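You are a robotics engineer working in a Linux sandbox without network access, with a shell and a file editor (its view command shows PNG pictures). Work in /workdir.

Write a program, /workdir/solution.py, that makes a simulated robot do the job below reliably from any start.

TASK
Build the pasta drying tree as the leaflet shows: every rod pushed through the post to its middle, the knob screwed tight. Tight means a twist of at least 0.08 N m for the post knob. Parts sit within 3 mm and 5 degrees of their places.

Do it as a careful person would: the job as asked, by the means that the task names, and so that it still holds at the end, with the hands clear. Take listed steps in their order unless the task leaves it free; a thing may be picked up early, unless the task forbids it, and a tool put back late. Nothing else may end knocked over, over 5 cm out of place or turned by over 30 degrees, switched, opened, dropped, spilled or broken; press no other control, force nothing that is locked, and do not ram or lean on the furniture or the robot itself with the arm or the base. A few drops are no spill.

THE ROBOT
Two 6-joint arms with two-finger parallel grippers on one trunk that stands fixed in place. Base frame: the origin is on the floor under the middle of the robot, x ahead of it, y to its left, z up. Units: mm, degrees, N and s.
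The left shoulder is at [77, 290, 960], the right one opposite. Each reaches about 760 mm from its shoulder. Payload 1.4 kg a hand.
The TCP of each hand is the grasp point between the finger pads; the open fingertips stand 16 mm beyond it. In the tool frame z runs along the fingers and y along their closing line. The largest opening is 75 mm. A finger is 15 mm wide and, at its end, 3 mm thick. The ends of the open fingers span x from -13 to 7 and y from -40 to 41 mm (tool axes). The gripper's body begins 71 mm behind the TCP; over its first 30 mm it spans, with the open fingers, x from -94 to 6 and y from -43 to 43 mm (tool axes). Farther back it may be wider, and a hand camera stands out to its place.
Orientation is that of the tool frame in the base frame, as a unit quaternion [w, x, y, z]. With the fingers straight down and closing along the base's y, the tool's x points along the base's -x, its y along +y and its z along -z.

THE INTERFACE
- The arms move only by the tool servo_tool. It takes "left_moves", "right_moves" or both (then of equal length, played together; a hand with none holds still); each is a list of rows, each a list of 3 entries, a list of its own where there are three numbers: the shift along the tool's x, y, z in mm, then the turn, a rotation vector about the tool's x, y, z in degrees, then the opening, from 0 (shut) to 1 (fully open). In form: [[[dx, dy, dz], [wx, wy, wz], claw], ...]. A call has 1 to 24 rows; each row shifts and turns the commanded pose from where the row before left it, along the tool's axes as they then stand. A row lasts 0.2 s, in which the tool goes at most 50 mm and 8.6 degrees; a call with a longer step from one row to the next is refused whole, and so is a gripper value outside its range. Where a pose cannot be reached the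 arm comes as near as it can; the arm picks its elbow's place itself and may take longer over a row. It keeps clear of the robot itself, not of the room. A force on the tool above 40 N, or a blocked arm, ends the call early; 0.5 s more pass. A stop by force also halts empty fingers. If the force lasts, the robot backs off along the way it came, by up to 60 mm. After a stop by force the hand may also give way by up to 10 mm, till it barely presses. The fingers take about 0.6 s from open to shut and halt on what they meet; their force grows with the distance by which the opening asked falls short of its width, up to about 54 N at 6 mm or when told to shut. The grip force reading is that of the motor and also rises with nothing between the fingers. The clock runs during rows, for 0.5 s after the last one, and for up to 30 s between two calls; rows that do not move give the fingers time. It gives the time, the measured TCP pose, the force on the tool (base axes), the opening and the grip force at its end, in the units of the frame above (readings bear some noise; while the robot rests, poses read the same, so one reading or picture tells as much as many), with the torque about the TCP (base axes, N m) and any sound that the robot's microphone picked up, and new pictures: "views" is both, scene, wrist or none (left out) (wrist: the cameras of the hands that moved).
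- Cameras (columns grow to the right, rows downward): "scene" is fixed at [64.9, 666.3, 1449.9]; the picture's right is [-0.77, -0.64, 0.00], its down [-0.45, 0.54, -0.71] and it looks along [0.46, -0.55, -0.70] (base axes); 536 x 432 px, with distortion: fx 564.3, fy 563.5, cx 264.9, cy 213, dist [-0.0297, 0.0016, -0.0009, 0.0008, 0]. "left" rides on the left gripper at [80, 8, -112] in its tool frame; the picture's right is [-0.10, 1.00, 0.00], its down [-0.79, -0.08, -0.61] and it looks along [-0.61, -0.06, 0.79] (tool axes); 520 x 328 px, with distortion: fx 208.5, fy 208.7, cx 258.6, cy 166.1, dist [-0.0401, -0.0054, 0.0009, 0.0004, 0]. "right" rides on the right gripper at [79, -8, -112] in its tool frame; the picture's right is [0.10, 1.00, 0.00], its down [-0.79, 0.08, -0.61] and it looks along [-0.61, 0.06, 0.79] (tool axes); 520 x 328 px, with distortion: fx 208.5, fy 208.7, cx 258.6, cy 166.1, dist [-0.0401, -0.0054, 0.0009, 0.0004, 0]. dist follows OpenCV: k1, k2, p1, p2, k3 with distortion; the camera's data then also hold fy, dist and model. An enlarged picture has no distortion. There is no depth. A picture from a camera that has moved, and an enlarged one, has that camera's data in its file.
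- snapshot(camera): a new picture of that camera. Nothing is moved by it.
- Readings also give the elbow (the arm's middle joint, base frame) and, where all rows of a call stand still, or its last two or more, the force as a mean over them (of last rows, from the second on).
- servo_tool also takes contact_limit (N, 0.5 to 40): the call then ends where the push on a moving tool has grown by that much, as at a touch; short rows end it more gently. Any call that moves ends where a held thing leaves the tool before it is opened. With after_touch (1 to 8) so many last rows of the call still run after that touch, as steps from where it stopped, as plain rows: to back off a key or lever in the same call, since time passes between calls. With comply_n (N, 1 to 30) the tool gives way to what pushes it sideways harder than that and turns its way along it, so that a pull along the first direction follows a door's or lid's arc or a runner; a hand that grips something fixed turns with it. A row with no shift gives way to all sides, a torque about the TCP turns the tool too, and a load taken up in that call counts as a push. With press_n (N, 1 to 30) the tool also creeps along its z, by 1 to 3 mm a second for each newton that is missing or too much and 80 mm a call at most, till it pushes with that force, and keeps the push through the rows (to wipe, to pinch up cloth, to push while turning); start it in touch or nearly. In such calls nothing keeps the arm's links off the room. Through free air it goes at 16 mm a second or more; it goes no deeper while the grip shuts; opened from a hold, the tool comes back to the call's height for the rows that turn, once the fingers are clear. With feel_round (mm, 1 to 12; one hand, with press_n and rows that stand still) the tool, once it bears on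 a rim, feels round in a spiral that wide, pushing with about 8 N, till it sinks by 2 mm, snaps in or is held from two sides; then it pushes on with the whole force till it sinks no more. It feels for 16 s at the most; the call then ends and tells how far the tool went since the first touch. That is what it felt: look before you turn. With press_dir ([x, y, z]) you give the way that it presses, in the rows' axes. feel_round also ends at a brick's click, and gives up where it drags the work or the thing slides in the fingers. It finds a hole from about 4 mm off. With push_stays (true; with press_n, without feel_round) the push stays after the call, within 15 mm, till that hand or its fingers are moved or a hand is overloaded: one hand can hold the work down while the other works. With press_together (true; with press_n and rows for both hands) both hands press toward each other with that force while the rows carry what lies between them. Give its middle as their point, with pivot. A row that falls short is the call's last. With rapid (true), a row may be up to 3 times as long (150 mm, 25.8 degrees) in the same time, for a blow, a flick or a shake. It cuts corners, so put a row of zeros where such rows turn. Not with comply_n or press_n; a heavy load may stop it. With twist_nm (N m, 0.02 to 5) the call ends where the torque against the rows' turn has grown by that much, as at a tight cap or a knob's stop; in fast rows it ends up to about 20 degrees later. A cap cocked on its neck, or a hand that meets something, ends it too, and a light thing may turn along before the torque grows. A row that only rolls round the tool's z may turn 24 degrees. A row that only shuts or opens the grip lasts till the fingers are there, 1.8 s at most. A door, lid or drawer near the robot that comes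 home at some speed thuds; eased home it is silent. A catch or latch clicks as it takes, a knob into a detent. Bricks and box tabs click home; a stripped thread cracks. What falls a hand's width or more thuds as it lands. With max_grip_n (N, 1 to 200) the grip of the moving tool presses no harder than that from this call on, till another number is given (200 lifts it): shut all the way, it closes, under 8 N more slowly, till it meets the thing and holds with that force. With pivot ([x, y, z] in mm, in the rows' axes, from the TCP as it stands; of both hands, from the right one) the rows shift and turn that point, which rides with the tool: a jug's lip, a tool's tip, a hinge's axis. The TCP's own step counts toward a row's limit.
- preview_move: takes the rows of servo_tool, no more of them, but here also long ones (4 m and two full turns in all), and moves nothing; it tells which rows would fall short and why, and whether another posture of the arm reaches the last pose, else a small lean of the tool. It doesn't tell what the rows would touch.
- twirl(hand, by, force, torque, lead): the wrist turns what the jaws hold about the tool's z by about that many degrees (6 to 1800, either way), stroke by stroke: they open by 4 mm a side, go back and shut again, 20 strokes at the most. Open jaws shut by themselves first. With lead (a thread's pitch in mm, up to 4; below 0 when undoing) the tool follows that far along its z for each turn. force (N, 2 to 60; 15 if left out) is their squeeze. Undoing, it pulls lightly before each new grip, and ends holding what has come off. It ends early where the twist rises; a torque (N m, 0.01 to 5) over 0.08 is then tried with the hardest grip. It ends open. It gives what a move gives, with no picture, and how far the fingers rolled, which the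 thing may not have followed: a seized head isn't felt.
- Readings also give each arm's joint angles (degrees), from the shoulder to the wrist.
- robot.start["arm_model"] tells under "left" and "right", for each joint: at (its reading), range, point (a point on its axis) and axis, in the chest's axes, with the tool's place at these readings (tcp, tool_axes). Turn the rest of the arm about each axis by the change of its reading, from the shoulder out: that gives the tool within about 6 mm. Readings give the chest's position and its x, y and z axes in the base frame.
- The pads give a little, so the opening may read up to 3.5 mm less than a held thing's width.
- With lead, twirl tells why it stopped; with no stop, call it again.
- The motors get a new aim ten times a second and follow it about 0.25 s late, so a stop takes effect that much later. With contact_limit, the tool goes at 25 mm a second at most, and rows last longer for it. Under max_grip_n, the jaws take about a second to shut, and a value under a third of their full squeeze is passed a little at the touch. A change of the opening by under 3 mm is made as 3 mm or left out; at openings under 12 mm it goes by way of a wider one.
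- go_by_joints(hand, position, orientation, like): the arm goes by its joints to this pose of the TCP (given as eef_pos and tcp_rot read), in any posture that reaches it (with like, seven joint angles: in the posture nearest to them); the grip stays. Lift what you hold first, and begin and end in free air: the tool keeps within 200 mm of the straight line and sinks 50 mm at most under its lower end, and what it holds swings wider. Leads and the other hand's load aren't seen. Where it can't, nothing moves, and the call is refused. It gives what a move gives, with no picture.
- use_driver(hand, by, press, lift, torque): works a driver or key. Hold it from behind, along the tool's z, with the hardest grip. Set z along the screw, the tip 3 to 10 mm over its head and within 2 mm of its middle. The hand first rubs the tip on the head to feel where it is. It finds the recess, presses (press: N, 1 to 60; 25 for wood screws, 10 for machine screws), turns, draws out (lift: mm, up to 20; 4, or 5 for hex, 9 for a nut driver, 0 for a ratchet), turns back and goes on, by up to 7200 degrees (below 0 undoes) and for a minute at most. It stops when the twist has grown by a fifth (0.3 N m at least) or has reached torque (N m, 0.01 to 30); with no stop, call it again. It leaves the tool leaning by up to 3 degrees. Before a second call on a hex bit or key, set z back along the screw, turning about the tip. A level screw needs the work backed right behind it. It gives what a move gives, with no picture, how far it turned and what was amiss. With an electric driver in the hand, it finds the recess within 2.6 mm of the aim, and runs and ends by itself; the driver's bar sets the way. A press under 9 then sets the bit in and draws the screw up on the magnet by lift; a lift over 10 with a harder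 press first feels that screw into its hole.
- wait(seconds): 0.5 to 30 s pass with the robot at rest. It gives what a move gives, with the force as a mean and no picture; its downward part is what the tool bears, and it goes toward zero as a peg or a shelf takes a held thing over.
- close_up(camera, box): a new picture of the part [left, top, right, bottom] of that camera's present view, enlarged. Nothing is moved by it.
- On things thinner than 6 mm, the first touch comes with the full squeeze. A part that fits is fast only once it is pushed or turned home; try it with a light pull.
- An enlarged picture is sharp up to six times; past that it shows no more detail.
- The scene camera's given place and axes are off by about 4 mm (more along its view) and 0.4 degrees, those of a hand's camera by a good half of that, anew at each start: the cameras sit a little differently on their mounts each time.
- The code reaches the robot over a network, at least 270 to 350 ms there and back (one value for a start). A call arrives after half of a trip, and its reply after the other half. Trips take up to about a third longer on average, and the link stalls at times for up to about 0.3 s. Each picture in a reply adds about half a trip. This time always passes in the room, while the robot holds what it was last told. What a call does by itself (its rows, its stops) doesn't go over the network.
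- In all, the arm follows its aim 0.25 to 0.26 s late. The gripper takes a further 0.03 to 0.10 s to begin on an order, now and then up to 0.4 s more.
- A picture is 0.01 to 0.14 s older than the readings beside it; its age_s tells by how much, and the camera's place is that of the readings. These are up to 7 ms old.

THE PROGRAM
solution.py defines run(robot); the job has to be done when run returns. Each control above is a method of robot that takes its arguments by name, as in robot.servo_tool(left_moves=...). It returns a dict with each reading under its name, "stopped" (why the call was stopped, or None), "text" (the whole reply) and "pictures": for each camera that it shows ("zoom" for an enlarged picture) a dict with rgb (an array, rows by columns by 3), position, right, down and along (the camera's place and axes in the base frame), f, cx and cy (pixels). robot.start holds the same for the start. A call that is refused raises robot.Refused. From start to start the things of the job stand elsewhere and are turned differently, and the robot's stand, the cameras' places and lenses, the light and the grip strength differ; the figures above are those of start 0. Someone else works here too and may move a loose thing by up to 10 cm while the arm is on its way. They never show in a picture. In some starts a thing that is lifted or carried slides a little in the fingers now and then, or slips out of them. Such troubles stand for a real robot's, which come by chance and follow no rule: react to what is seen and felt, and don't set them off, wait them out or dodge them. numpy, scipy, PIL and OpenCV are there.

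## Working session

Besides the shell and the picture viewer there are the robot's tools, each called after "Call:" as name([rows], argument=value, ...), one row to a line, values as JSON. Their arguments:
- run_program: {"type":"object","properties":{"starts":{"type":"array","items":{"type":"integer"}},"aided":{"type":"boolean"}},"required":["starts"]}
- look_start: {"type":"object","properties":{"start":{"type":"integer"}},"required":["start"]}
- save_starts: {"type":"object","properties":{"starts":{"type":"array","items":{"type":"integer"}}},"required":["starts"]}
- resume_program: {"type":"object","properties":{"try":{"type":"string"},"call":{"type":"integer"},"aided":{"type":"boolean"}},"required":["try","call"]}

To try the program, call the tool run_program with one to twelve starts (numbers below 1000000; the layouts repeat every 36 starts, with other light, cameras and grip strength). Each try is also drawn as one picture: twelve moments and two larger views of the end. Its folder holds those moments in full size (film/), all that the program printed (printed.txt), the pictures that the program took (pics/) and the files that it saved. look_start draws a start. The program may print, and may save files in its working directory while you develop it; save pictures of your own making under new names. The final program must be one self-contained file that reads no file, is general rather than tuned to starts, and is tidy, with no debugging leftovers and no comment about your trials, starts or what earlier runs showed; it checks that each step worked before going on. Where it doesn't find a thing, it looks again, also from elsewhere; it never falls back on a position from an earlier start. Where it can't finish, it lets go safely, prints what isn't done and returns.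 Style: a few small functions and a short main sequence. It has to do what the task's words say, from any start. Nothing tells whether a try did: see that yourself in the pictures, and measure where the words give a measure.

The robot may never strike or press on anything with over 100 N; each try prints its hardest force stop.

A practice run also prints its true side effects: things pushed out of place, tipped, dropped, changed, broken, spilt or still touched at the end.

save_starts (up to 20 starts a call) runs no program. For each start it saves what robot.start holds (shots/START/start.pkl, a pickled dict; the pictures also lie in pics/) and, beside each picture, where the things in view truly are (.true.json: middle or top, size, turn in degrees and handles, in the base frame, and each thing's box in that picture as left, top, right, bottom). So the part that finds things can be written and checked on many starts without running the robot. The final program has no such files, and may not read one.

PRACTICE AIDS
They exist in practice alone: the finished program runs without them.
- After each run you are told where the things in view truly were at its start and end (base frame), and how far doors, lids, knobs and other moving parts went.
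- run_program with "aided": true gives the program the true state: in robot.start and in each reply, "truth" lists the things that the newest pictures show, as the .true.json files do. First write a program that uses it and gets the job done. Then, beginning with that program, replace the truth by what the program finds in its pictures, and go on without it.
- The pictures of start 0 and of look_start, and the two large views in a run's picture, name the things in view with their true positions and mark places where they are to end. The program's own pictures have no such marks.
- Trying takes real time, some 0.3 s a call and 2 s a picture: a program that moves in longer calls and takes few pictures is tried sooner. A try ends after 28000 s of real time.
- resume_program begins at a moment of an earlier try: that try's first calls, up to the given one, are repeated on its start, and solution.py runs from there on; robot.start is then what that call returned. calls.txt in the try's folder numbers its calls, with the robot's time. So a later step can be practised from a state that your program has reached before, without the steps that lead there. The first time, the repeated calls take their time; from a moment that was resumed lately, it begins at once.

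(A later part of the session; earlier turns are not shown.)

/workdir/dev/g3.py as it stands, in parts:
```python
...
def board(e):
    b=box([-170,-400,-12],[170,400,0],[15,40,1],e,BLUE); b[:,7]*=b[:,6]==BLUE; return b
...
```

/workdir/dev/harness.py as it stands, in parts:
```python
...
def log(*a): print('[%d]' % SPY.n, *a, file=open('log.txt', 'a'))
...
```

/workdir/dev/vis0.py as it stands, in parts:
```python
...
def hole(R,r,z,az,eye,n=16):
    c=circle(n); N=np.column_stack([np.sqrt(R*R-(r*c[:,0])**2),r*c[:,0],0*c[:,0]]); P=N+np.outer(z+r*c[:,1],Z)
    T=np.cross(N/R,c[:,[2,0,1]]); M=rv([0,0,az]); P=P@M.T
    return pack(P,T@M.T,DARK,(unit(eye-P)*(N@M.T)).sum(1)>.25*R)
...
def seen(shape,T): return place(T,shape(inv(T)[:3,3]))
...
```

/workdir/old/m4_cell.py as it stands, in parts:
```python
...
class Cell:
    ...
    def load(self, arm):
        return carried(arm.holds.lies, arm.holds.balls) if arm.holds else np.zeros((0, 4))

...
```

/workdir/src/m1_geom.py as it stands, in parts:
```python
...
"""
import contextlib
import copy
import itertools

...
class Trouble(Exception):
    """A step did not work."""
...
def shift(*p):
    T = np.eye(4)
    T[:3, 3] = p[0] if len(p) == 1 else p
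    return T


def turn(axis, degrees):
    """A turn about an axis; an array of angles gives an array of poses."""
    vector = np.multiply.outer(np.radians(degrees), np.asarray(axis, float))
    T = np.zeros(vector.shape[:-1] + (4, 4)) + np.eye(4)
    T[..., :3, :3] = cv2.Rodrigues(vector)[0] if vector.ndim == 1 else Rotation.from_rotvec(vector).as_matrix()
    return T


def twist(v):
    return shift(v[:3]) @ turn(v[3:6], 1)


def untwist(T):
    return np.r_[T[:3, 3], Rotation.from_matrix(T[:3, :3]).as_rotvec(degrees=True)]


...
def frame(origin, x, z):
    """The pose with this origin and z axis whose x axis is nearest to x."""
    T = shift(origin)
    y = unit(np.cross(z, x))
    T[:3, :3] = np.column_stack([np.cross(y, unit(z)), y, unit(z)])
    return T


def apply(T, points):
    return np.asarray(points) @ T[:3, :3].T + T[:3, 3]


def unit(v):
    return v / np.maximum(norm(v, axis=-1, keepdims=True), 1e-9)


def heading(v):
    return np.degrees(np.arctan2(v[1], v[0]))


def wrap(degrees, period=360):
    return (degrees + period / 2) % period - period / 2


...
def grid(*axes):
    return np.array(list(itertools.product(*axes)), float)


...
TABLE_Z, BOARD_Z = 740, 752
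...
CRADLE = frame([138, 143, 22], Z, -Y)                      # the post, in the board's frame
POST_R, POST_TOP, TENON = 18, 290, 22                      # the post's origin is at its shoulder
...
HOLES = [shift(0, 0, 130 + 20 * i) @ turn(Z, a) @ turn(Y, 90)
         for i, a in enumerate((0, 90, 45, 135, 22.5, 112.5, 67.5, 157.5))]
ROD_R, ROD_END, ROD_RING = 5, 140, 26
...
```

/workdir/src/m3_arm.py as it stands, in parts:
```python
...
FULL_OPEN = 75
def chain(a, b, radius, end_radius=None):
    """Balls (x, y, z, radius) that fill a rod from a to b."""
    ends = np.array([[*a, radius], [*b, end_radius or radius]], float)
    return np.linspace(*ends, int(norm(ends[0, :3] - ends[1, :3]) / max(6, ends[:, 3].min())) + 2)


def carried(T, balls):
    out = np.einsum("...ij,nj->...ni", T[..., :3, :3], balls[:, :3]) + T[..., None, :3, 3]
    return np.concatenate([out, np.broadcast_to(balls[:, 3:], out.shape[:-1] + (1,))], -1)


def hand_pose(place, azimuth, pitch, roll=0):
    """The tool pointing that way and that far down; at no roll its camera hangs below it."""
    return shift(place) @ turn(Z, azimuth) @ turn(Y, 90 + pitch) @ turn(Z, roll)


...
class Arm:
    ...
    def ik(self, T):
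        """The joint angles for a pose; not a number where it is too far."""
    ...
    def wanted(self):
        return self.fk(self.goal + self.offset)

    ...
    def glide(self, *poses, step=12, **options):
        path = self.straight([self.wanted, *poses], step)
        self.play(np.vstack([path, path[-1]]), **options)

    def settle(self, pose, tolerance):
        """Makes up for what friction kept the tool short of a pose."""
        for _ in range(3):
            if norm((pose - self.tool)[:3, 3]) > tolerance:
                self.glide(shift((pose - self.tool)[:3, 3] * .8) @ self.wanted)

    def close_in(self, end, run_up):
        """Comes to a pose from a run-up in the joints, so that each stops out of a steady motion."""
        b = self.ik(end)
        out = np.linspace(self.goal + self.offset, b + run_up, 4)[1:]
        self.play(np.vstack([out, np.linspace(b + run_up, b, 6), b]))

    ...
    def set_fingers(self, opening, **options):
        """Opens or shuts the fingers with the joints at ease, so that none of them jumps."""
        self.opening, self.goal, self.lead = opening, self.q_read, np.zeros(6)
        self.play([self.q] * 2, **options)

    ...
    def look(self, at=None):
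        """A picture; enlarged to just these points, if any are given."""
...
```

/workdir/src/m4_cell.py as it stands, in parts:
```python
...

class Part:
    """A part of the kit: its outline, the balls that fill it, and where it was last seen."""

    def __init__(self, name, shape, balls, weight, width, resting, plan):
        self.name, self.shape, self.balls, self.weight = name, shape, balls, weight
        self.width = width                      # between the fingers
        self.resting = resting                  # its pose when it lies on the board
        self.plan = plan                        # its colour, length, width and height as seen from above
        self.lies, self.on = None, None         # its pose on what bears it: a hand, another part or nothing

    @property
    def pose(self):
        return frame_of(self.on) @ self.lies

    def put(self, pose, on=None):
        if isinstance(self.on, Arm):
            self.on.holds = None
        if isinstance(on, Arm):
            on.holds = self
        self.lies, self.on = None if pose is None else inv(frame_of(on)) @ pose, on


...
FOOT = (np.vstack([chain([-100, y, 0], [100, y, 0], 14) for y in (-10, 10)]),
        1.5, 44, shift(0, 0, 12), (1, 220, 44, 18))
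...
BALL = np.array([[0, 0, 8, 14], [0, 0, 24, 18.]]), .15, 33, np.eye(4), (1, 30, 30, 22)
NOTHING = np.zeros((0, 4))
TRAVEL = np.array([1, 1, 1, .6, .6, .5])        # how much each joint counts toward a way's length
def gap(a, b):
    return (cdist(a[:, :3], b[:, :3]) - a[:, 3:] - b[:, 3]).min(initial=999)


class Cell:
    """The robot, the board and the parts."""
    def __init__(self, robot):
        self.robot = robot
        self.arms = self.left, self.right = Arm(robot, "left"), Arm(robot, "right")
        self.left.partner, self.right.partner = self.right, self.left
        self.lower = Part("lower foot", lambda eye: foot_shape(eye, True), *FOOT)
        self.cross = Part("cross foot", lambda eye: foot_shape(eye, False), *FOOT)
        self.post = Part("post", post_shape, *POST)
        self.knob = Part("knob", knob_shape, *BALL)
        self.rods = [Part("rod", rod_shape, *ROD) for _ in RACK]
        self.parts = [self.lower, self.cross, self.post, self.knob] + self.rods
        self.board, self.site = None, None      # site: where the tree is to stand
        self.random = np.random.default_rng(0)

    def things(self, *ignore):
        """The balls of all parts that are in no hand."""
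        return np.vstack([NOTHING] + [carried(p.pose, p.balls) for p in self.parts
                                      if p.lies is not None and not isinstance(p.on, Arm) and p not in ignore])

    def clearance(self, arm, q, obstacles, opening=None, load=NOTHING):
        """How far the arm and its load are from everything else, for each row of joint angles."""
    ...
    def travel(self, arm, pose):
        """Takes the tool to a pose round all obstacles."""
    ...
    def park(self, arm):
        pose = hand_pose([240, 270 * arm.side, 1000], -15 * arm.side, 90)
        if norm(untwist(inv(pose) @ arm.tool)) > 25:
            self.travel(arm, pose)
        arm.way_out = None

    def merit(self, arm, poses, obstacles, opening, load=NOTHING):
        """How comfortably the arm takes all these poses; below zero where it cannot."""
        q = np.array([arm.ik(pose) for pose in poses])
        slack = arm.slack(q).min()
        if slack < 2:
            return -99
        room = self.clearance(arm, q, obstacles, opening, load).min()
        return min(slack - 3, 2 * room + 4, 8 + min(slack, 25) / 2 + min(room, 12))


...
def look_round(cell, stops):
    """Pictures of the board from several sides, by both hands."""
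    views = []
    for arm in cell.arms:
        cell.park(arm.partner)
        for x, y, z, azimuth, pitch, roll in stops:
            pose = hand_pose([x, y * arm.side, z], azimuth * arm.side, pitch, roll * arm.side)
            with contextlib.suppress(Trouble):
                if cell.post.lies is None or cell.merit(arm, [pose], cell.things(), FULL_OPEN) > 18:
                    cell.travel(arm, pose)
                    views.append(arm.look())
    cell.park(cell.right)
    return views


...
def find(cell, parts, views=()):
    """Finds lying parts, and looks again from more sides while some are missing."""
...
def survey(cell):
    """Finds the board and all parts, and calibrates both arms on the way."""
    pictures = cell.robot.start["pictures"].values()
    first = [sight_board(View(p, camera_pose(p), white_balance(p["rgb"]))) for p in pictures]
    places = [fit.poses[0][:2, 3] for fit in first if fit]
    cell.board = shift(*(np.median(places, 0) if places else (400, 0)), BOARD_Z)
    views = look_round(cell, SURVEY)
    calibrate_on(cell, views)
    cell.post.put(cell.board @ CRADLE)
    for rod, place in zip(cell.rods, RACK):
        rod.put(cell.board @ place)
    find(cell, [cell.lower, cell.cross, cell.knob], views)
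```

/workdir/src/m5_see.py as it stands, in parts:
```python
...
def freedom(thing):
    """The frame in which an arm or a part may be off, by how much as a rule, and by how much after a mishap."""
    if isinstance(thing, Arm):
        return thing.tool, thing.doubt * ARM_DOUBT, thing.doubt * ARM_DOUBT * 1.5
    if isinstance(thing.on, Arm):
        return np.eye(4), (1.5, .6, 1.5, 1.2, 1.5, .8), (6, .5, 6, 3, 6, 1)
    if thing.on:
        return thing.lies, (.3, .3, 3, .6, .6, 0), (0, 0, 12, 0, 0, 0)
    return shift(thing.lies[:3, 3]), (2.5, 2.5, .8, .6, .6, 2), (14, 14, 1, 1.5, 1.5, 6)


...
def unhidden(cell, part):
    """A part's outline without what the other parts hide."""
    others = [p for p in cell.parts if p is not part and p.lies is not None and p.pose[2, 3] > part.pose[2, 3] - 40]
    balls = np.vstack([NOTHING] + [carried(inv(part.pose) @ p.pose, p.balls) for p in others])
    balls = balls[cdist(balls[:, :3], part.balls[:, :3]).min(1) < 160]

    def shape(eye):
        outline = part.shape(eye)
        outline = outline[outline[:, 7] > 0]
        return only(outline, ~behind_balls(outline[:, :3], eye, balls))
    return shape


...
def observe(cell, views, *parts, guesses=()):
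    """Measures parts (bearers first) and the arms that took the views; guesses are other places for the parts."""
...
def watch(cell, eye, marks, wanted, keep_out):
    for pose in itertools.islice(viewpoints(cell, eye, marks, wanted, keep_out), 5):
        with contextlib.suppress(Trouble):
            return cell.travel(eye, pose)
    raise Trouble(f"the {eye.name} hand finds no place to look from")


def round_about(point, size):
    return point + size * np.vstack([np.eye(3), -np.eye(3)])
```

```bash
cd /workdir; python3 - <<'E'
import re
p='src/m4_cell.py'; s=open(p).read()
a=s.index('class Part:'); b=s.index('NOTHING = np.zeros')
s=s[:a]+'''FOOT = dict(
    balls=np.vstack([chain([-100, y, 0], [100, y, 0], 14) for y in (-10, 10)]),
    weight=1.5, width=44, grip=200, resting=shift(0, 0, 12), plan=(1, 220, 44, 18),
    grasps=[shift(45, 0, 9) @ turn(Z, flip) @ turn(Y, 180 - lean) for flip, lean in grid((0, 180), (0, 15, 30, -15))])
POST = dict(
    balls=np.vstack([grid([0], [0], np.arange(12, POST_TOP, 12), [POST_R + 1]), grid((-4, 4), [0], (-14, -4), [9])]),
    weight=2.1, width=36, grip=200, resting=frame([-134, 0, 18], Z, X), plan=(1, 312, 36, 20),
    grasps=[turn(Z, round_) @ hand_pose([0, 0, 68], 180, lean) @ shift(0, 0, -8)
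            for round_, lean in grid(range(-90, 90, 6), (0, 10, -10))])
ROD = dict(
    balls=chain([0, 0, -136], [0, 0, 136], 6),
    weight=.15, width=10, grip=20, resting=frame([0, 0, 6], -Z, X), plan=(2, 280, 10, 10),
    grasps=[shift(0, 0, 80) @ turn(Y, 90 + lean) @ turn(Z, 180) @ shift(0, 0, -7) for lean in (15, 30, 0)])
BALL = dict(
    balls=np.array([[0, 0, 8, 14], [0, 0, 24, 18.]]),
    weight=.15, width=34, grip=15, resting=np.eye(4), plan=(1, 30, 30, 22),
    grasps=[hand_pose([0, 0, 24], 0, pitch) for pitch in (42, 65, 90)])


class Part:
    """A part of the kit: its outline, the balls that fill it, and where it was last seen."""

    def __init__(self, name, shape, balls, weight, width, grip, resting, plan, grasps):
        self.name, self.shape, self.balls, self.weight = name, shape, balls, weight
        self.width, self.opening, self.grip = width, width + 19, grip
        self.resting = resting                  # its pose when it lies on the board
        self.plan = plan                        # its colour, length, width and height as seen from above
        self.grasps = grasps                    # the tool's poses in its frame
        self.lies, self.on = None, None         # its pose on what bears it: a hand, another part or nothing

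    @property
    def known(self):
        return self.lies is not None and (not isinstance(self.on, Part) or self.on.known)

    @property
    def pose(self):
        return frame_of(self.on) @ self.lies

    def put(self, pose, on=None):
        if isinstance(self.on, Arm):
            self.on.holds = None
        if isinstance(on, Arm):
            on.holds = self
        self.lies, self.on = None if pose is None else inv(frame_of(on)) @ pose, on


def frame_of(thing):
    return np.eye(4) if thing is None else thing.tool if isinstance(thing, Arm) else thing.pose


'''+s[b:]
s=s.replace('True), *FOOT)','True), **FOOT)').replace('False), *FOOT)','False), **FOOT)').replace('post_shape, *POST','post_shape, **POST').replace('knob_shape, *BALL','knob_shape, **BALL').replace('rod_shape, *ROD','rod_shape, **ROD')
s=s.replace('if p.lies is not None and not isinstance(p.on, Arm) and p not in ignore','if p.known and not isinstance(p.on, Arm) and p not in ignore')
s=s.replace('''        q = np.array([arm.ik(pose) for pose in poses])
        slack = arm.slack(q).min()
        if slack < 2:
            return -99
        room = self.clearance(arm, q, obstacles, opening, load).min()
''','''        q = list(itertools.takewhile(lambda q: arm.slack(q) > 2, map(arm.ik, poses)))
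        if len(q) < len(poses):
            return -99
        slack, room = arm.slack(np.array(q)).min(), self.clearance(arm, q, obstacles, opening, load).min()
''')
s=s.replace("if cell.post.lies is None or cell.merit(","if cell.site is None or cell.merit(")
s=s.replace('''    cell.post.put(cell.board @ CRADLE)
''','''    x, y = cell.board[:2, 3]
    cell.site = shift(np.clip(400, x - 70, x - 5), np.clip(0, y - 30, y + 100), BOARD_Z + 12) @ turn(Z, -62)
    cell.post.put(cell.board @ CRADLE)
''')
s=s.replace("# site: where the tree is to stand","# site: where the lower foot is to lie")
open(p,'w').write(s)
p='src/m5_see.py'; s=open(p).read()
s=s.replace("if p is not part and p.lies is not None and","if p is not part and p.known and")
s=s.replace('''        return thing.lies, (.3, .3, 3, .6, .6, 0), (0, 0, 12, 0, 0, 0)''','''        on_axis = shift(*-thing.lies[:2, 3], 0) @ thing.lies
        return on_axis, (.3, .3, 3, .6, .6, 0), (0, 0, 12, 0, 0, 0)''')
open(p,'w').write(s)
E
cat > src/m6_hands.py <<'E'


# ---------------------------------------------------------------- picking and placing

# A goal lists poses that a held part has to be able to take; the first is where it is wanted.
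Plan = collections.namedtuple("Plan", "merit arm grasp goal pose", defaults=[None] * 4)


def best(plans):
    return max(plans, key=lambda plan: plan.merit, default=Plan(-99))


def lifted(pose, height):
    return shift(0, 0, height) @ pose


def backed(pose, distance):
    return pose @ shift(0, 0, -distance)


def alike(cell, part, pose):
    """The poses in which a part looks the same as in this one."""
    if part in cell.rods:
        return [frame(pose[:3, 3], -Z, end * pose[:3, 2]) for end in (1, -1)]
    return [pose @ turn(Z, a) for a in range(0, 360, 15 if part is cell.knob else 180)]


def uses_of(cell, part, grasps, goals):
    """For each arm and grasp that can serve one of the goals, the plan that does so best."""
    holds = [(part.on, inv(part.lies))] if isinstance(part.on, Arm) else itertools.product(cell.arms, grasps)
    obstacles = cell.things(part)
    uses = [best(Plan(cell.merit(arm, [pose @ grasp for pose in goal], obstacles, part.opening), arm, grasp, goal)
                 for goal in goals) for arm, grasp in holds]
    return [use for use in uses if use.merit > 0]


def best_pick(cell, part, place, uses):
    """The one of these uses for which the part is best picked up at a place."""
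    if isinstance(part.on, Arm):
        return best(uses)
    obstacles, plans = cell.things(part), []
    for use, pose in itertools.product(uses, alike(cell, part, place)):
        tool = pose @ use.grasp
        ease = cell.merit(use.arm, [tool, backed(tool, 60), lifted(tool, 50)], obstacles, part.opening)
        plans.append(use._replace(merit=.9 * min(ease, use.merit) + .1 * max(ease, use.merit), pose=pose))
    return best(plans)


def gripping(arm):
    return -5 < arm.width - arm.holds.width < 3


def check_grip(arm):
    if not gripping(arm):
        raise Trouble(f"the {arm.holds.name} is not in the hand")


def pick(cell, part, plan):
    def tool():
        pose = part.pose @ plan.grasp
        return lifted(pose, max(0, BOARD_Z + 2 - apply(pose, [[-13, 0, 16], [7, 0, 16]])[:, 2].min()))

    arm = plan.arm
    part.put(plan.pose)
    cell.park(arm.partner)
    arm.opening = part.opening
    cell.travel(arm, backed(tool(), 60))
    observe(cell, [arm.look()], part)
    arm.glide(backed(tool(), 24))
    observe(cell, [arm.look()], part)
    arm.glide(tool(), step=5)
    arm.settle(tool(), 2)
    arm.set_fingers(0, max_grip_n=part.grip)
    part.put(part.pose, arm)
    check_grip(arm)
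    arm.way_out = lifted(arm.tool, 50)
    arm.glide(lifted(arm.tool, 15), arm.way_out, step=8)
    check_grip(arm)
    observe(cell, [arm.look()], part)


def let_go(arm, on=None):
    part = arm.holds
    part.put(part.pose, on)
    arm.set_fingers(part.opening)


def put_down(cell, part, place):
    arm = part.on
    cell.travel(arm, lifted(place, 45) @ inv(part.lies))
    observe(cell, [arm.look()], part)
    arm.glide(lifted(place, 12) @ inv(part.lies), lifted(place, -3) @ inv(part.lies), step=4)
    check_grip(arm)
    let_go(arm)
    part.put(shift((part.pose - place)[:3, 3] * [1, 1, 0]) @ place)
    arm.glide(backed(arm.tool, 55))
    observe(cell, [arm.look()], part)


def free_places(cell, part, keep_clear):
    """Places on the board where a part would lie clear of the other things."""
    obstacles = np.vstack([cell.things(part), keep_clear])
    for x, y, yaw, spin in cell.random.uniform((-150, -170, -180, -45), (100, 250, 180, 45), (3000, 4)):
        place = cell.board @ shift(x, y, 0) @ turn(Z, yaw) @ part.resting
        if part is cell.post:
            place = place @ turn(Z, heading(part.pose[2, :2]) + spin)
        balls = carried(place, part.balls)
        x, y, _ = apply(inv(cell.board), balls[:, :3]).T
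        if -152 < x.min() and x.max() < 104 and -175 < y.min() and y.max() < 255 and gap(balls, obstacles) > 18:
            yield place


def set_aside(cell, part, keep_clear, uses=()):
    """Lays a part down elsewhere, if possible where it can be picked up for one of the uses."""
    held = isinstance(part.on, Arm)
    with hand_freed(part):
        places = [(best_pick(cell, part, place, uses).merit, place)
                  for place in itertools.islice(free_places(cell, part, keep_clear), 60)]
    grasps = [g for g in part.grasps if held or best_pick(cell, part, part.pose, [Plan(99, a, g) for a in cell.arms]).merit > 0]
    plans = []
    for worth, place in sorted(places, key=lambda option: -option[0]):
        goals = [[pose, lifted(pose, 45)] for pose in (alike(cell, part, place) if held else [place])]
        plan = best_pick(cell, part, part.pose, uses_of(cell, part, grasps, goals))
        if plan.merit > 0:
            plans.append(plan._replace(merit=min(plan.merit, 20) + min(worth, 20)))
        if len(plans) == 8:
            break
    if not plans:
        raise Trouble(f"the {part.name} cannot be moved")
    if not held:
        pick(cell, part, best(plans))
    put_down(cell, part, best(plans).goal[0])


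@contextlib.contextmanager
def hand_freed(part):
    """Lets a part count as lying for a while, to plan how it could be picked up."""
    lies, on = part.lies, part.on
    part.lies, part.on = part.pose, None
    yield
    part.lies, part.on = lies, on


def round_the_tree(cell):
    return np.array([[*cell.site[:3, 3], 130]])


def fetch(cell, part, grasps, goals):
    """Takes a part so that it can be brought to one of the goals, and gives that goal."""
    for arm in cell.arms:
        if arm.holds and arm.holds is not part:
            set_aside(cell, arm.holds, round_the_tree(cell))
    for _ in range(4):
        plan = best_pick(cell, part, part.pose, uses_of(cell, part, grasps, goals))
        log('fetch', part.name, plan.arm and plan.arm.name, round(plan.merit, 1), plan.arm and untwist(plan.grasp)) #dev
        if plan.merit > 0:
            if not isinstance(part.on, Arm):
                pick(cell, part, plan)
            return plan.goal
        with hand_freed(part):
            uses = uses_of(cell, part, grasps, goals)
        set_aside(cell, part, round_the_tree(cell) if part is cell.knob else NOTHING, uses)
    raise Trouble(f"the {part.name} cannot be brought to its place")


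# ---------------------------------------------------------------- fitting parts together

class Joint:
    """A held part whose nose has to go into a mouth on another part; both have their z along that way."""

    def __init__(self, cell, part, nose, base, goal, depth):
        self.cell, self.part, self.nose, self.base, self.goal, self.depth = cell, part, nose, base, goal, depth
        self.arm, self.eye = part.on, part.on.partner
        self.mouth_on_base = inv(base.pose) @ backed(goal[0] @ nose, depth)

    @property
    def mouth(self):
        return self.base.pose @ self.mouth_on_base

    @property
    def error(self):
        return untwist(inv(self.mouth) @ self.part.pose @ self.nose)

    def tool_at(self, depth, lean=np.eye(4)):
        return self.mouth @ lean @ shift(0, 0, depth) @ inv(self.part.lies @ self.nose)

    def station_eye(self, ways, keep_out=NOTHING):
        """Takes the other hand's camera to where it sees the mouth from one of these directions."""
        swept = [self.arm.balls(self.arm.ik(pose @ inv(self.part.lies)), self.part.opening, self.arm.load)
                 for pose in self.goal]
        marks = round_about(apply(self.mouth, [0, 0, -8]), 12)
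        watch(self.cell, self.eye, marks, ways, np.vstack([keep_out, *swept]))

    def see(self, guesses=()):
        check_grip(self.arm)
        views = [self.arm.look(), self.eye.look(), self.eye.look(round_about(self.mouth[:3, 3], 45))]
        observe(self.cell, views, self.base, self.part, guesses=guesses)
        log('   joint', self.error, self.arm.force) #dev

    def line_up(self, gap, tolerance, lean=np.eye(4)):
        """Brings the nose squarely before the mouth."""
        arm = self.arm
        run_up = arm.run_up(self.tool_at(-gap - 12, lean), self.tool_at(-gap, lean))
        lags = [untwist(inv(arm.tool) @ arm.wanted)]
        for k in range(14):
            arm.close_in(self.tool_at(-gap, lean) @ twist(np.mean(lags[-3:], 0)), run_up)
            lags.append(untwist(inv(arm.tool) @ arm.wanted))
            log('   by readings', self.error) #dev
            if norm(self.error[:2]) < tolerance + .05 * k:
                self.see()
                if norm(self.error[:2]) < tolerance + .05 * k:
                    return
        raise Trouble(f"the {self.part.name} cannot be lined up")

    def seat(self):
        """Presses the part home lightly, with a little wriggling."""
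        arm, way = self.arm, self.mouth[:3, 2]
        arm.glide(shift(way * (4 - self.error[2])) @ arm.wanted, step=2)
        depths = []
        while not depths or depths[-1] < self.depth - 1.2:
            if len(depths) > 3 and depths[-1] < depths[-4] + 1:
                raise Trouble(f"the {self.part.name} does not go in")
            arm.press = (self.part.lies @ self.nose)[:3, 3], 2.5 * way
            depth = min(self.error[2] + 5, self.depth + 1)
            arm.glide(*[self.tool_at(depth, turn(Z, a)) for a in (0, 2.5, -2.5, 0)], step=4)
            self.see()
            depths.append(self.error[2])
        arm.press = None
        arm.glide(self.tool_at(self.depth + 2), step=2)


def slot_in(cell, part, grasps, base, home, nose, depth):
    """Fetches a part and lowers it into its place on the base, which it bears along from then on."""
    goals = [[pose, lifted(pose, depth + 25)] for pose in alike(cell, part, base.pose @ home)]
    goal = fetch(cell, part, grasps, goals)
    joint = Joint(cell, part, shift(0, 0, nose) @ turn(X, 180), base, goal, depth)
    cell.travel(joint.arm, joint.tool_at(-22))
    joint.station_eye([turn(Z, a)[:3, :3] @ (base.pose[:3, 0] + .6 * Z) for a in (45, 135, 225, 315)])
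    joint.see()
    joint.line_up(2, .8)
    joint.seat()
    let_go(joint.arm)
    joint.arm.glide(backed(joint.arm.tool, 55))
    observe(cell, [joint.arm.look(), joint.eye.look()], base, part)
    log('   seated', joint.error) #dev
    if np.abs(joint.error - [0, 0, depth, 0, 0, 0]).max() > 3:
        raise Trouble(f"the {part.name} does not sit in its place")
    base.put(base.pose, part)
E
cat > src/m7_steps.py <<'E'


# ---------------------------------------------------------------- the feet and the post

def lay_lower_foot(cell):
    lower, site = cell.lower, cell.site
    if gap(carried(cell.knob.pose, cell.knob.balls), round_the_tree(cell)) < 8:
        set_aside(cell, cell.knob, round_the_tree(cell))
    if gap(carried(cell.cross.pose, cell.cross.balls), carried(site, lower.balls)) < 16:
        set_aside(cell, cell.cross, carried(site, lower.balls))
    while lower.on or min(norm(untwist(inv(pose) @ lower.pose) * [1, 1, 1, 1, 1, 2]) for pose in alike(cell, lower, site)) > 18:
        goal = fetch(cell, lower, lower.grasps, [[pose, lifted(pose, 45)] for pose in alike(cell, lower, site)])
        put_down(cell, lower, goal[0])


def mount_cross_foot(cell):
    lay_lower_foot(cell)
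    slot_in(cell, cell.cross, cell.cross.grasps[:4], cell.lower, turn(Z, 90), -12, 24)


def stand_post(cell):
    slot_in(cell, cell.post, cell.post.grasps, cell.cross, shift(0, 0, 12) @ turn(Z, 90), -TENON, TENON)


# ---------------------------------------------------------------- turning the tree

PITCH = 42      # of a hand at the top of the post


def on_axis(cell, height, azimuth):
    return hand_pose(apply(cell.post.pose, [0, 0, height]), azimuth, PITCH)


def see_tree(cell, views, *more, turns=()):
    """Measures the post together with its top rods, which show how it is turned."""
    post, rods = cell.post, sorted((rod for rod in cell.rods if rod.on is cell.post), key=lambda rod: rod.lies[2, 3])
    before = post.pose
    observe(cell, views, post, *rods[-2:], *more, guesses=[{post: before @ turn(Z, a)} for a in turns])
    return wrap(heading(post.pose[:3, 0]) - heading(before[:3, 0]))


def reach_top(cell, height, sweep, opening):
    """Puts open fingers round the top of the tree so that they can swing so far; gives the arm and its azimuth."""
    def merit(arm, azimuth):
        poses = [backed(on_axis(cell, height, azimuth + a), d) for a, d in grid((0, sweep, sweep / 2), (0, 45))]
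        return cell.merit(arm, poses, cell.things(cell.post, cell.knob), opening)

    worth, arm, azimuth = max(((merit(arm, a), arm, a) for arm in cell.arms for a in range(-100, 101, 5)),
                              key=lambda option: option[0])
    log('reach_top', arm.name, azimuth, sweep, round(worth, 1)) #dev
    if worth < 0:
        raise Trouble("the top of the post is out of reach")
    cell.park(arm.partner)
    arm.opening = opening
    cell.travel(arm, backed(on_axis(cell, height, azimuth), 45))
    see_tree(cell, [arm.look()])
    arm.glide(on_axis(cell, height, azimuth), step=6)
    arm.settle(on_axis(cell, height, azimuth), 1.5)
    return arm, azimuth


def turn_tree(cell, angle):
    post, count = cell.post, int(abs(angle) / 61) + 1
    for _ in range(count):
        arm, azimuth = reach_top(cell, POST_TOP - 9, angle / count, post.opening)
        arm.set_fingers(0, max_grip_n=30)
        arm.glide(on_axis(cell, POST_TOP - 9, azimuth + angle / count), step=12)
        post.lies = post.lies @ turn(Z, angle / count)
        arm.set_fingers(post.opening)
        arm.glide(backed(arm.tool, 45))
        see_tree(cell, [arm.look()], turns=-np.sign(angle) * np.array([6, 12]))


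# ---------------------------------------------------------------- the rods

LEAN = 3        # how far the post gives way in its socket
THREADED = 36   # how deep a rod goes before it is gripped anew


def leaned(pose, way, angle):
    """The post tipped over the rim of its shoulder."""
    edge = frame(pose[:3, 3], way, Z) @ shift(POST_R, 0, 0)
    return edge @ turn(Y, angle) @ inv(edge) @ pose


def rod_goals(bore):
    first = THREADED - POST_R - ROD_END
    return [[bore @ turn(X, end) @ shift(0, 0, z) @ turn(Z, roll) for z in (first, first - 65, first - 130)]
            for end, roll in grid((0, 180), (-70, -60, -50, -40, 40, 50, 60, 70))]


def choose_rod(cell, hole):
    """A rod, and the turn of the tree, that suit this hole."""
    post, standing = cell.post, cell.post.lies
    rods = [arm.holds for arm in cell.arms if arm.holds in cell.rods]
    loose = sorted((rod for rod in cell.rods if rod.on is None), key=lambda rod: norm((rod.pose - standing)[:2, 3]))
    rods = rods or [rod for side in (1, -1) for rod in [r for r in loose if side * (r.pose - standing)[1, 3] > 0][:1]]
    options = []
    for angle in [0] if rods[0].on else sorted(range(-84, 91, 6), key=abs):
        post.lies = standing @ turn(Z, angle)
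        uses = uses_of(cell, rods[0], rods[0].grasps, rod_goals(post.pose @ hole))
        options += [(best_pick(cell, rod, rod.pose, uses).merit - 5 * (angle != 0) - abs(angle) / 12, angle, rod)
                    for rod in rods]
    post.lies = standing
    log('choose', [(round(o[0]), o[1]) for o in options if o[0] > -20]) #dev
    return max(options, key=lambda option: option[0])[1:]


def thread_rod(cell, hole):
    """Brings a rod so far into the hole that it stays there."""
    post = cell.post
    angle, rod = choose_rod(cell, hole)
    if angle:
        turn_tree(cell, angle)
    goal = fetch(cell, rod, rod.grasps, rod_goals(post.pose @ hole))
    joint = Joint(cell, rod, shift(0, 0, ROD_END), post, goal, THREADED)
    arm, way = joint.arm, unit(goal[0][:3, 2] * [1, 1, 0])
    dip = turn(joint.mouth[:3, :3].T @ np.cross(Z, way), LEAN)
    cell.travel(arm, backed(joint.tool_at(30), 45))
    far_side = chain(joint.mouth[:3, 3], apply(joint.mouth, [0, 0, 180]), 12)
    joint.station_eye([.8 * Z - .6 * arm.side * np.cross(way, Z) + ahead * way for ahead in (-.2, .3)], far_side)
    joint.see()
    arm.way_out = joint.tool_at(-22, dip)
    arm.glide(backed(joint.tool_at(-22, dip), 45), arm.way_out)
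    joint.line_up(3, .8, dip)
    upright = post.pose
    given = [{post: leaned(upright, way, LEAN * k / 2)} for k in (1, 2)]
    arm.glide(shift(way * (8 - joint.error[2])) @ arm.wanted, step=2)
    joint.see(given)
    if joint.error[2] < 3:
        raise Trouble("the rod missed its hole")
    for _ in range(4):
        line = leaned(upright, way, LEAN) @ joint.mouth_on_base
        arm.glide(line @ shift(0, 0, THREADED) @ inv(rod.lies @ joint.nose), step=2)
        joint.see(given)
        if joint.error[2] > THREADED - 8:
            break
    else:
        raise Trouble("the rod does not go in")
    grasp, depth = inv(rod.lies), joint.error[2]
    arm.glide(upright @ joint.mouth_on_base @ shift(0, 0, depth) @ inv(rod.lies @ joint.nose), step=2)
    let_go(arm)
    post.put(upright)
    rod.put(joint.mouth @ shift(0, 0, depth - ROD_END), post)
    return rod, arm, grasp


def centre_rod(cell, rod, arm, grasp):
    """Pushes a threaded rod to its middle, with the other hand's camera beside the hole."""
    post, eye = cell.post, arm.partner
    bore = shift(*-rod.lies[:2, 3], 0) @ rod.lies
    way, grasp = unit(rod.pose[:3, 2] * [1, 1, 0]), shift(0, 0, -130) @ grasp

    def offset():
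        return (inv(bore) @ rod.lies)[2, 3]

    def see(guesses):
        views = [arm.look(), eye.look(), eye.look(round_about((post.pose @ bore)[:3, 3], 50))]
        observe(cell, views, post, rod, guesses=guesses)
        log('   offset', round(offset(), 1), 'lean', untwist(inv(frame([0, 0, 0], way, Z)) @ frame([0, 0, 0], way, post.pose[:3, 2]))[3:5], arm.force) #dev

    def slid():
        return [{rod: rod.lies @ shift(0, 0, d)} for d in (-16, -8, 8, 16)]

    def along(pose, z):
        return pose @ bore @ shift(0, 0, z) @ grasp

    def after(carried_to, *poses):
        return [{post: pose, rod: bore @ shift(0, 0, (inv(pose @ bore) @ carried_to)[2, 3])} for pose in poses]

    see([{post: leaned(post.pose, way, LEAN)}])
    for _ in range(4):
        upright, sign = post.pose, -np.sign(offset())
        arm.glide(along(upright, offset()), step=10)
        see([])
        arm.settle(along(post.pose, offset()), 1)
        arm.set_fingers(0, max_grip_n=6)
        held, given = inv(arm.tool) @ rod.pose, leaned(upright, sign * way, LEAN)
        for _ in range(10):
            left = -offset()
            stroke = left if abs(left) < 8 else sign * min(40, abs(left) - 5)
            arm.glide(given @ bore @ shift(0, 0, offset() + stroke) @ inv(held), step=4)
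            guesses = after(arm.tool @ held, post.pose, upright, given, shift(sign * way * 10) @ given)
            post.lies, rod.lies = guesses[2].values()
            see(guesses)
            held = inv(arm.tool) @ rod.pose
            if sign * offset() > -1:
                break
        arm.glide(upright @ rod.lies @ inv(held), step=2)
        arm.set_fingers(rod.opening)
        post.lies = upright
        see(slid() + [{post: given}])
        if abs(offset()) < 1.3:
            arm.glide(backed(arm.tool, 45))
            return
    raise Trouble("the rod is not at its middle")


def fit_rod(cell, hole):
    centre_rod(cell, *thread_rod(cell, hole))


# ---------------------------------------------------------------- the knob

STUD = 12       # how far it stands out of the post
STROKE = 60


def set_knob(cell):
    knob, post = cell.knob, cell.post
    top = shift(apply(post.pose, [0, 0, POST_TOP]))
    goals = [[top @ shift(0, 0, z) @ turn(Z, azimuth + a) for z, a in ((0, 0), (STUD + 24, 0), (5, -40))]
             for azimuth in range(-60, 91, 10)]
    goal = fetch(cell, knob, knob.grasps[:1], goals)
    goal[0] = post.pose @ shift(0, 0, POST_TOP) @ turn(Z, heading((inv(post.pose) @ goal[0])[:3, 0]))
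    joint = Joint(cell, knob, turn(X, 180), post, goal, STUD)
    arm = joint.arm
    cell.travel(arm, joint.tool_at(-22))
    joint.station_eye([turn(Z, a)[:3, :3] @ arm.tool[:3, 2] * [1, 1, 0] for a in (70, -70)])
    joint.see()
    joint.line_up(2, .7)
    arm.glide(lifted(arm.wanted, -10), step=2)
    joint.see()
    if joint.error[2] < 3:
        raise Trouble("the knob missed the stud")
    arm.press = knob.lies[:3, 3], -1.5 * Z
    arm.glide(joint.tool_at(joint.error[2] + 1, turn(Z, 40)), step=20)
    arm.press = None
    let_go(arm, post)
    arm.glide(backed(arm.tool, 45))


def tighten_knob(cell):
    """Turns the knob until it is down and takes the whole tree along."""
    knob, post = cell.knob, cell.post
    height = knob.lies[2, 3] + 24
    arm, azimuth = reach_top(cell, height, -STROKE, knob.opening)

    def stroke(grip, press):
        height = knob.lies[2, 3] + 24
        arm.glide(on_axis(cell, height, azimuth), step=30)
        arm.set_fingers(0, max_grip_n=grip)
        arm.press = np.zeros(3), -press * Z
        arm.glide(on_axis(cell, height, azimuth - STROKE), step=30 if grip < 10 else 15)
        arm.press = None
        arm.set_fingers(knob.width + 13)

    def turned():
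        views = [arm.look(), arm.look(round_about(knob.pose[:3, 3], 45))]
        angle = see_tree(cell, views, knob, turns=range(-135, 0, 15))
        log('   knob', round(knob.lies[2, 3] - POST_TOP, 2), 'tree turned', round(angle, 1)) #dev
        return angle < -12

    for _ in range(30):
        stroke(8, 0)
        stroke(8, 0)
        if turned() or knob.lies[2, 3] < POST_TOP + .2:
            stroke(20, 5)
            if turned() and knob.lies[2, 3] < POST_TOP + 1.5:
                arm.glide(backed(arm.tool, 45))
                return
    raise Trouble("the knob does not get tight")


def fit_knob(cell):
    if cell.knob.on is not cell.post:
        set_knob(cell)
    tighten_knob(cell)


# ---------------------------------------------------------------- the job

STEPS = [("find the parts", survey), ("lay the lower foot", lay_lower_foot),
         ("mount the cross foot", mount_cross_foot), ("stand the post", stand_post),
         *[(f"fit rod {k + 1}", functools.partial(fit_rod, hole=hole)) for k, hole in enumerate(HOLES)],
         ("screw the knob tight", fit_knob)]


def back_off(cell, arm):
    """Takes a hand out of where it may touch something, and notes if it has lost its load."""
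    arm.press = None
    if arm.holds and not gripping(arm):
        arm.holds.put(None)
    if arm.holds:
        if arm.way_out is not None:
            arm.glide(arm.way_out, step=4)
        return
    if arm.opening == 0:
        arm.set_fingers(min(FULL_OPEN, arm.width + 19))
    if cell.clearance(arm, arm.q, cell.things())[0] < 15:
        arm.glide(backed(arm.tool, 45), step=8)


def attempt(cell, step):
    """Tries a step several times, and tells whether it worked."""
    for _ in range(6):
        try:
            if cell.site is not None:
                find(cell, [part for part in cell.parts if part.lies is None])
            step(cell)
            return True
        except (Trouble, cell.robot.Refused) as trouble:
            print(trouble)
            log('TROUBLE', trouble, traceback.format_exc(limit=-4)) #dev
            if isinstance(trouble, Missing) and trouble.part.on is None and cell.cross.on is not trouble.part:
                trouble.part.put(None)
            for arm in cell.arms:
                with contextlib.suppress(Trouble, cell.robot.Refused):
                    back_off(cell, arm)
    return False


def withdraw(cell):
    """Lays down whatever is still held and takes the hands clear."""
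    for arm in cell.arms:
        with contextlib.suppress(Trouble, cell.robot.Refused):
            if arm.holds:
                set_aside(cell, arm.holds, NOTHING)
            cell.park(arm)


def run(robot):
    cell = Cell(robot)
    steps = list(STEPS)
    while steps and attempt(cell, steps[0][1]):
        steps.pop(0)
    withdraw(cell)
    print("Not done: " + ", ".join(name for name, _ in steps) if steps else "The tree is built.")
E
sed -i 's/^import contextlib/import collections\nimport contextlib/; s/^import itertools/import functools\nimport itertools/' src/m1_geom.py
grep -n "best" src/m2_vision.py src/m4_cell.py src/m5_see.py | head -30
```

```text
src/m2_vision.py:107:    rows, best = np.arange(len(uv)), score.argmax(1) + 1
src/m2_vision.py:108:    a, b, c = (slope[rows, best + k] for k in (-1, 0, 1))
src/m2_vision.py:109:    offset = steps[best] + np.clip(.5 * (a - c) / np.minimum(a - 2 * b + c, -1e-6), -.5, .5)
src/m2_vision.py:111:    weight = ramp(b * likely[rows, best], 4, 20) * (score.max(1) > 0)
src/m2_vision.py:173:def best_matches(plan, template, extent, yaws, count=1):
src/m2_vision.py:174:    """Poses at which a template (a function of x and y) agrees best with a map, best first."""
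src/m2_vision.py:207:        flat = shift(BOARD_Z * Z) @ best_matches(plan, board_template, 440, np.arange(-12, 13, 2))[0]
src/m2_vision.py:215:    best = max(fits, key=lambda fit: fit.count)
src/m2_vision.py:216:    return best if best.count > 60 and best.share > .5 else None
src/m4_cell.py:254:    places = best_matches((plan * free.reshape(plan.shape))[..., None], template, 4 * int(length / 8 + 5), yaws, 3)
src/m5_see.py:73:    best = max(fits, key=lambda fit: fit.score)
src/m5_see.py:76:        if suspects := weak(best):
src/m5_see.py:79:            fit = fit_state(wide, {**best.state, **guess}, shapes, coarse)
src/m5_see.py:80:            best = fit if fit.score > best.score + 4 else best
src/m5_see.py:82:    fit = fit_state(views, best.state, shapes, (2.5, 1.5, .8))
src/m5_see.py:96:    """Poses from which a hand's camera sees the marks from about one of the wanted directions, best first."""
```

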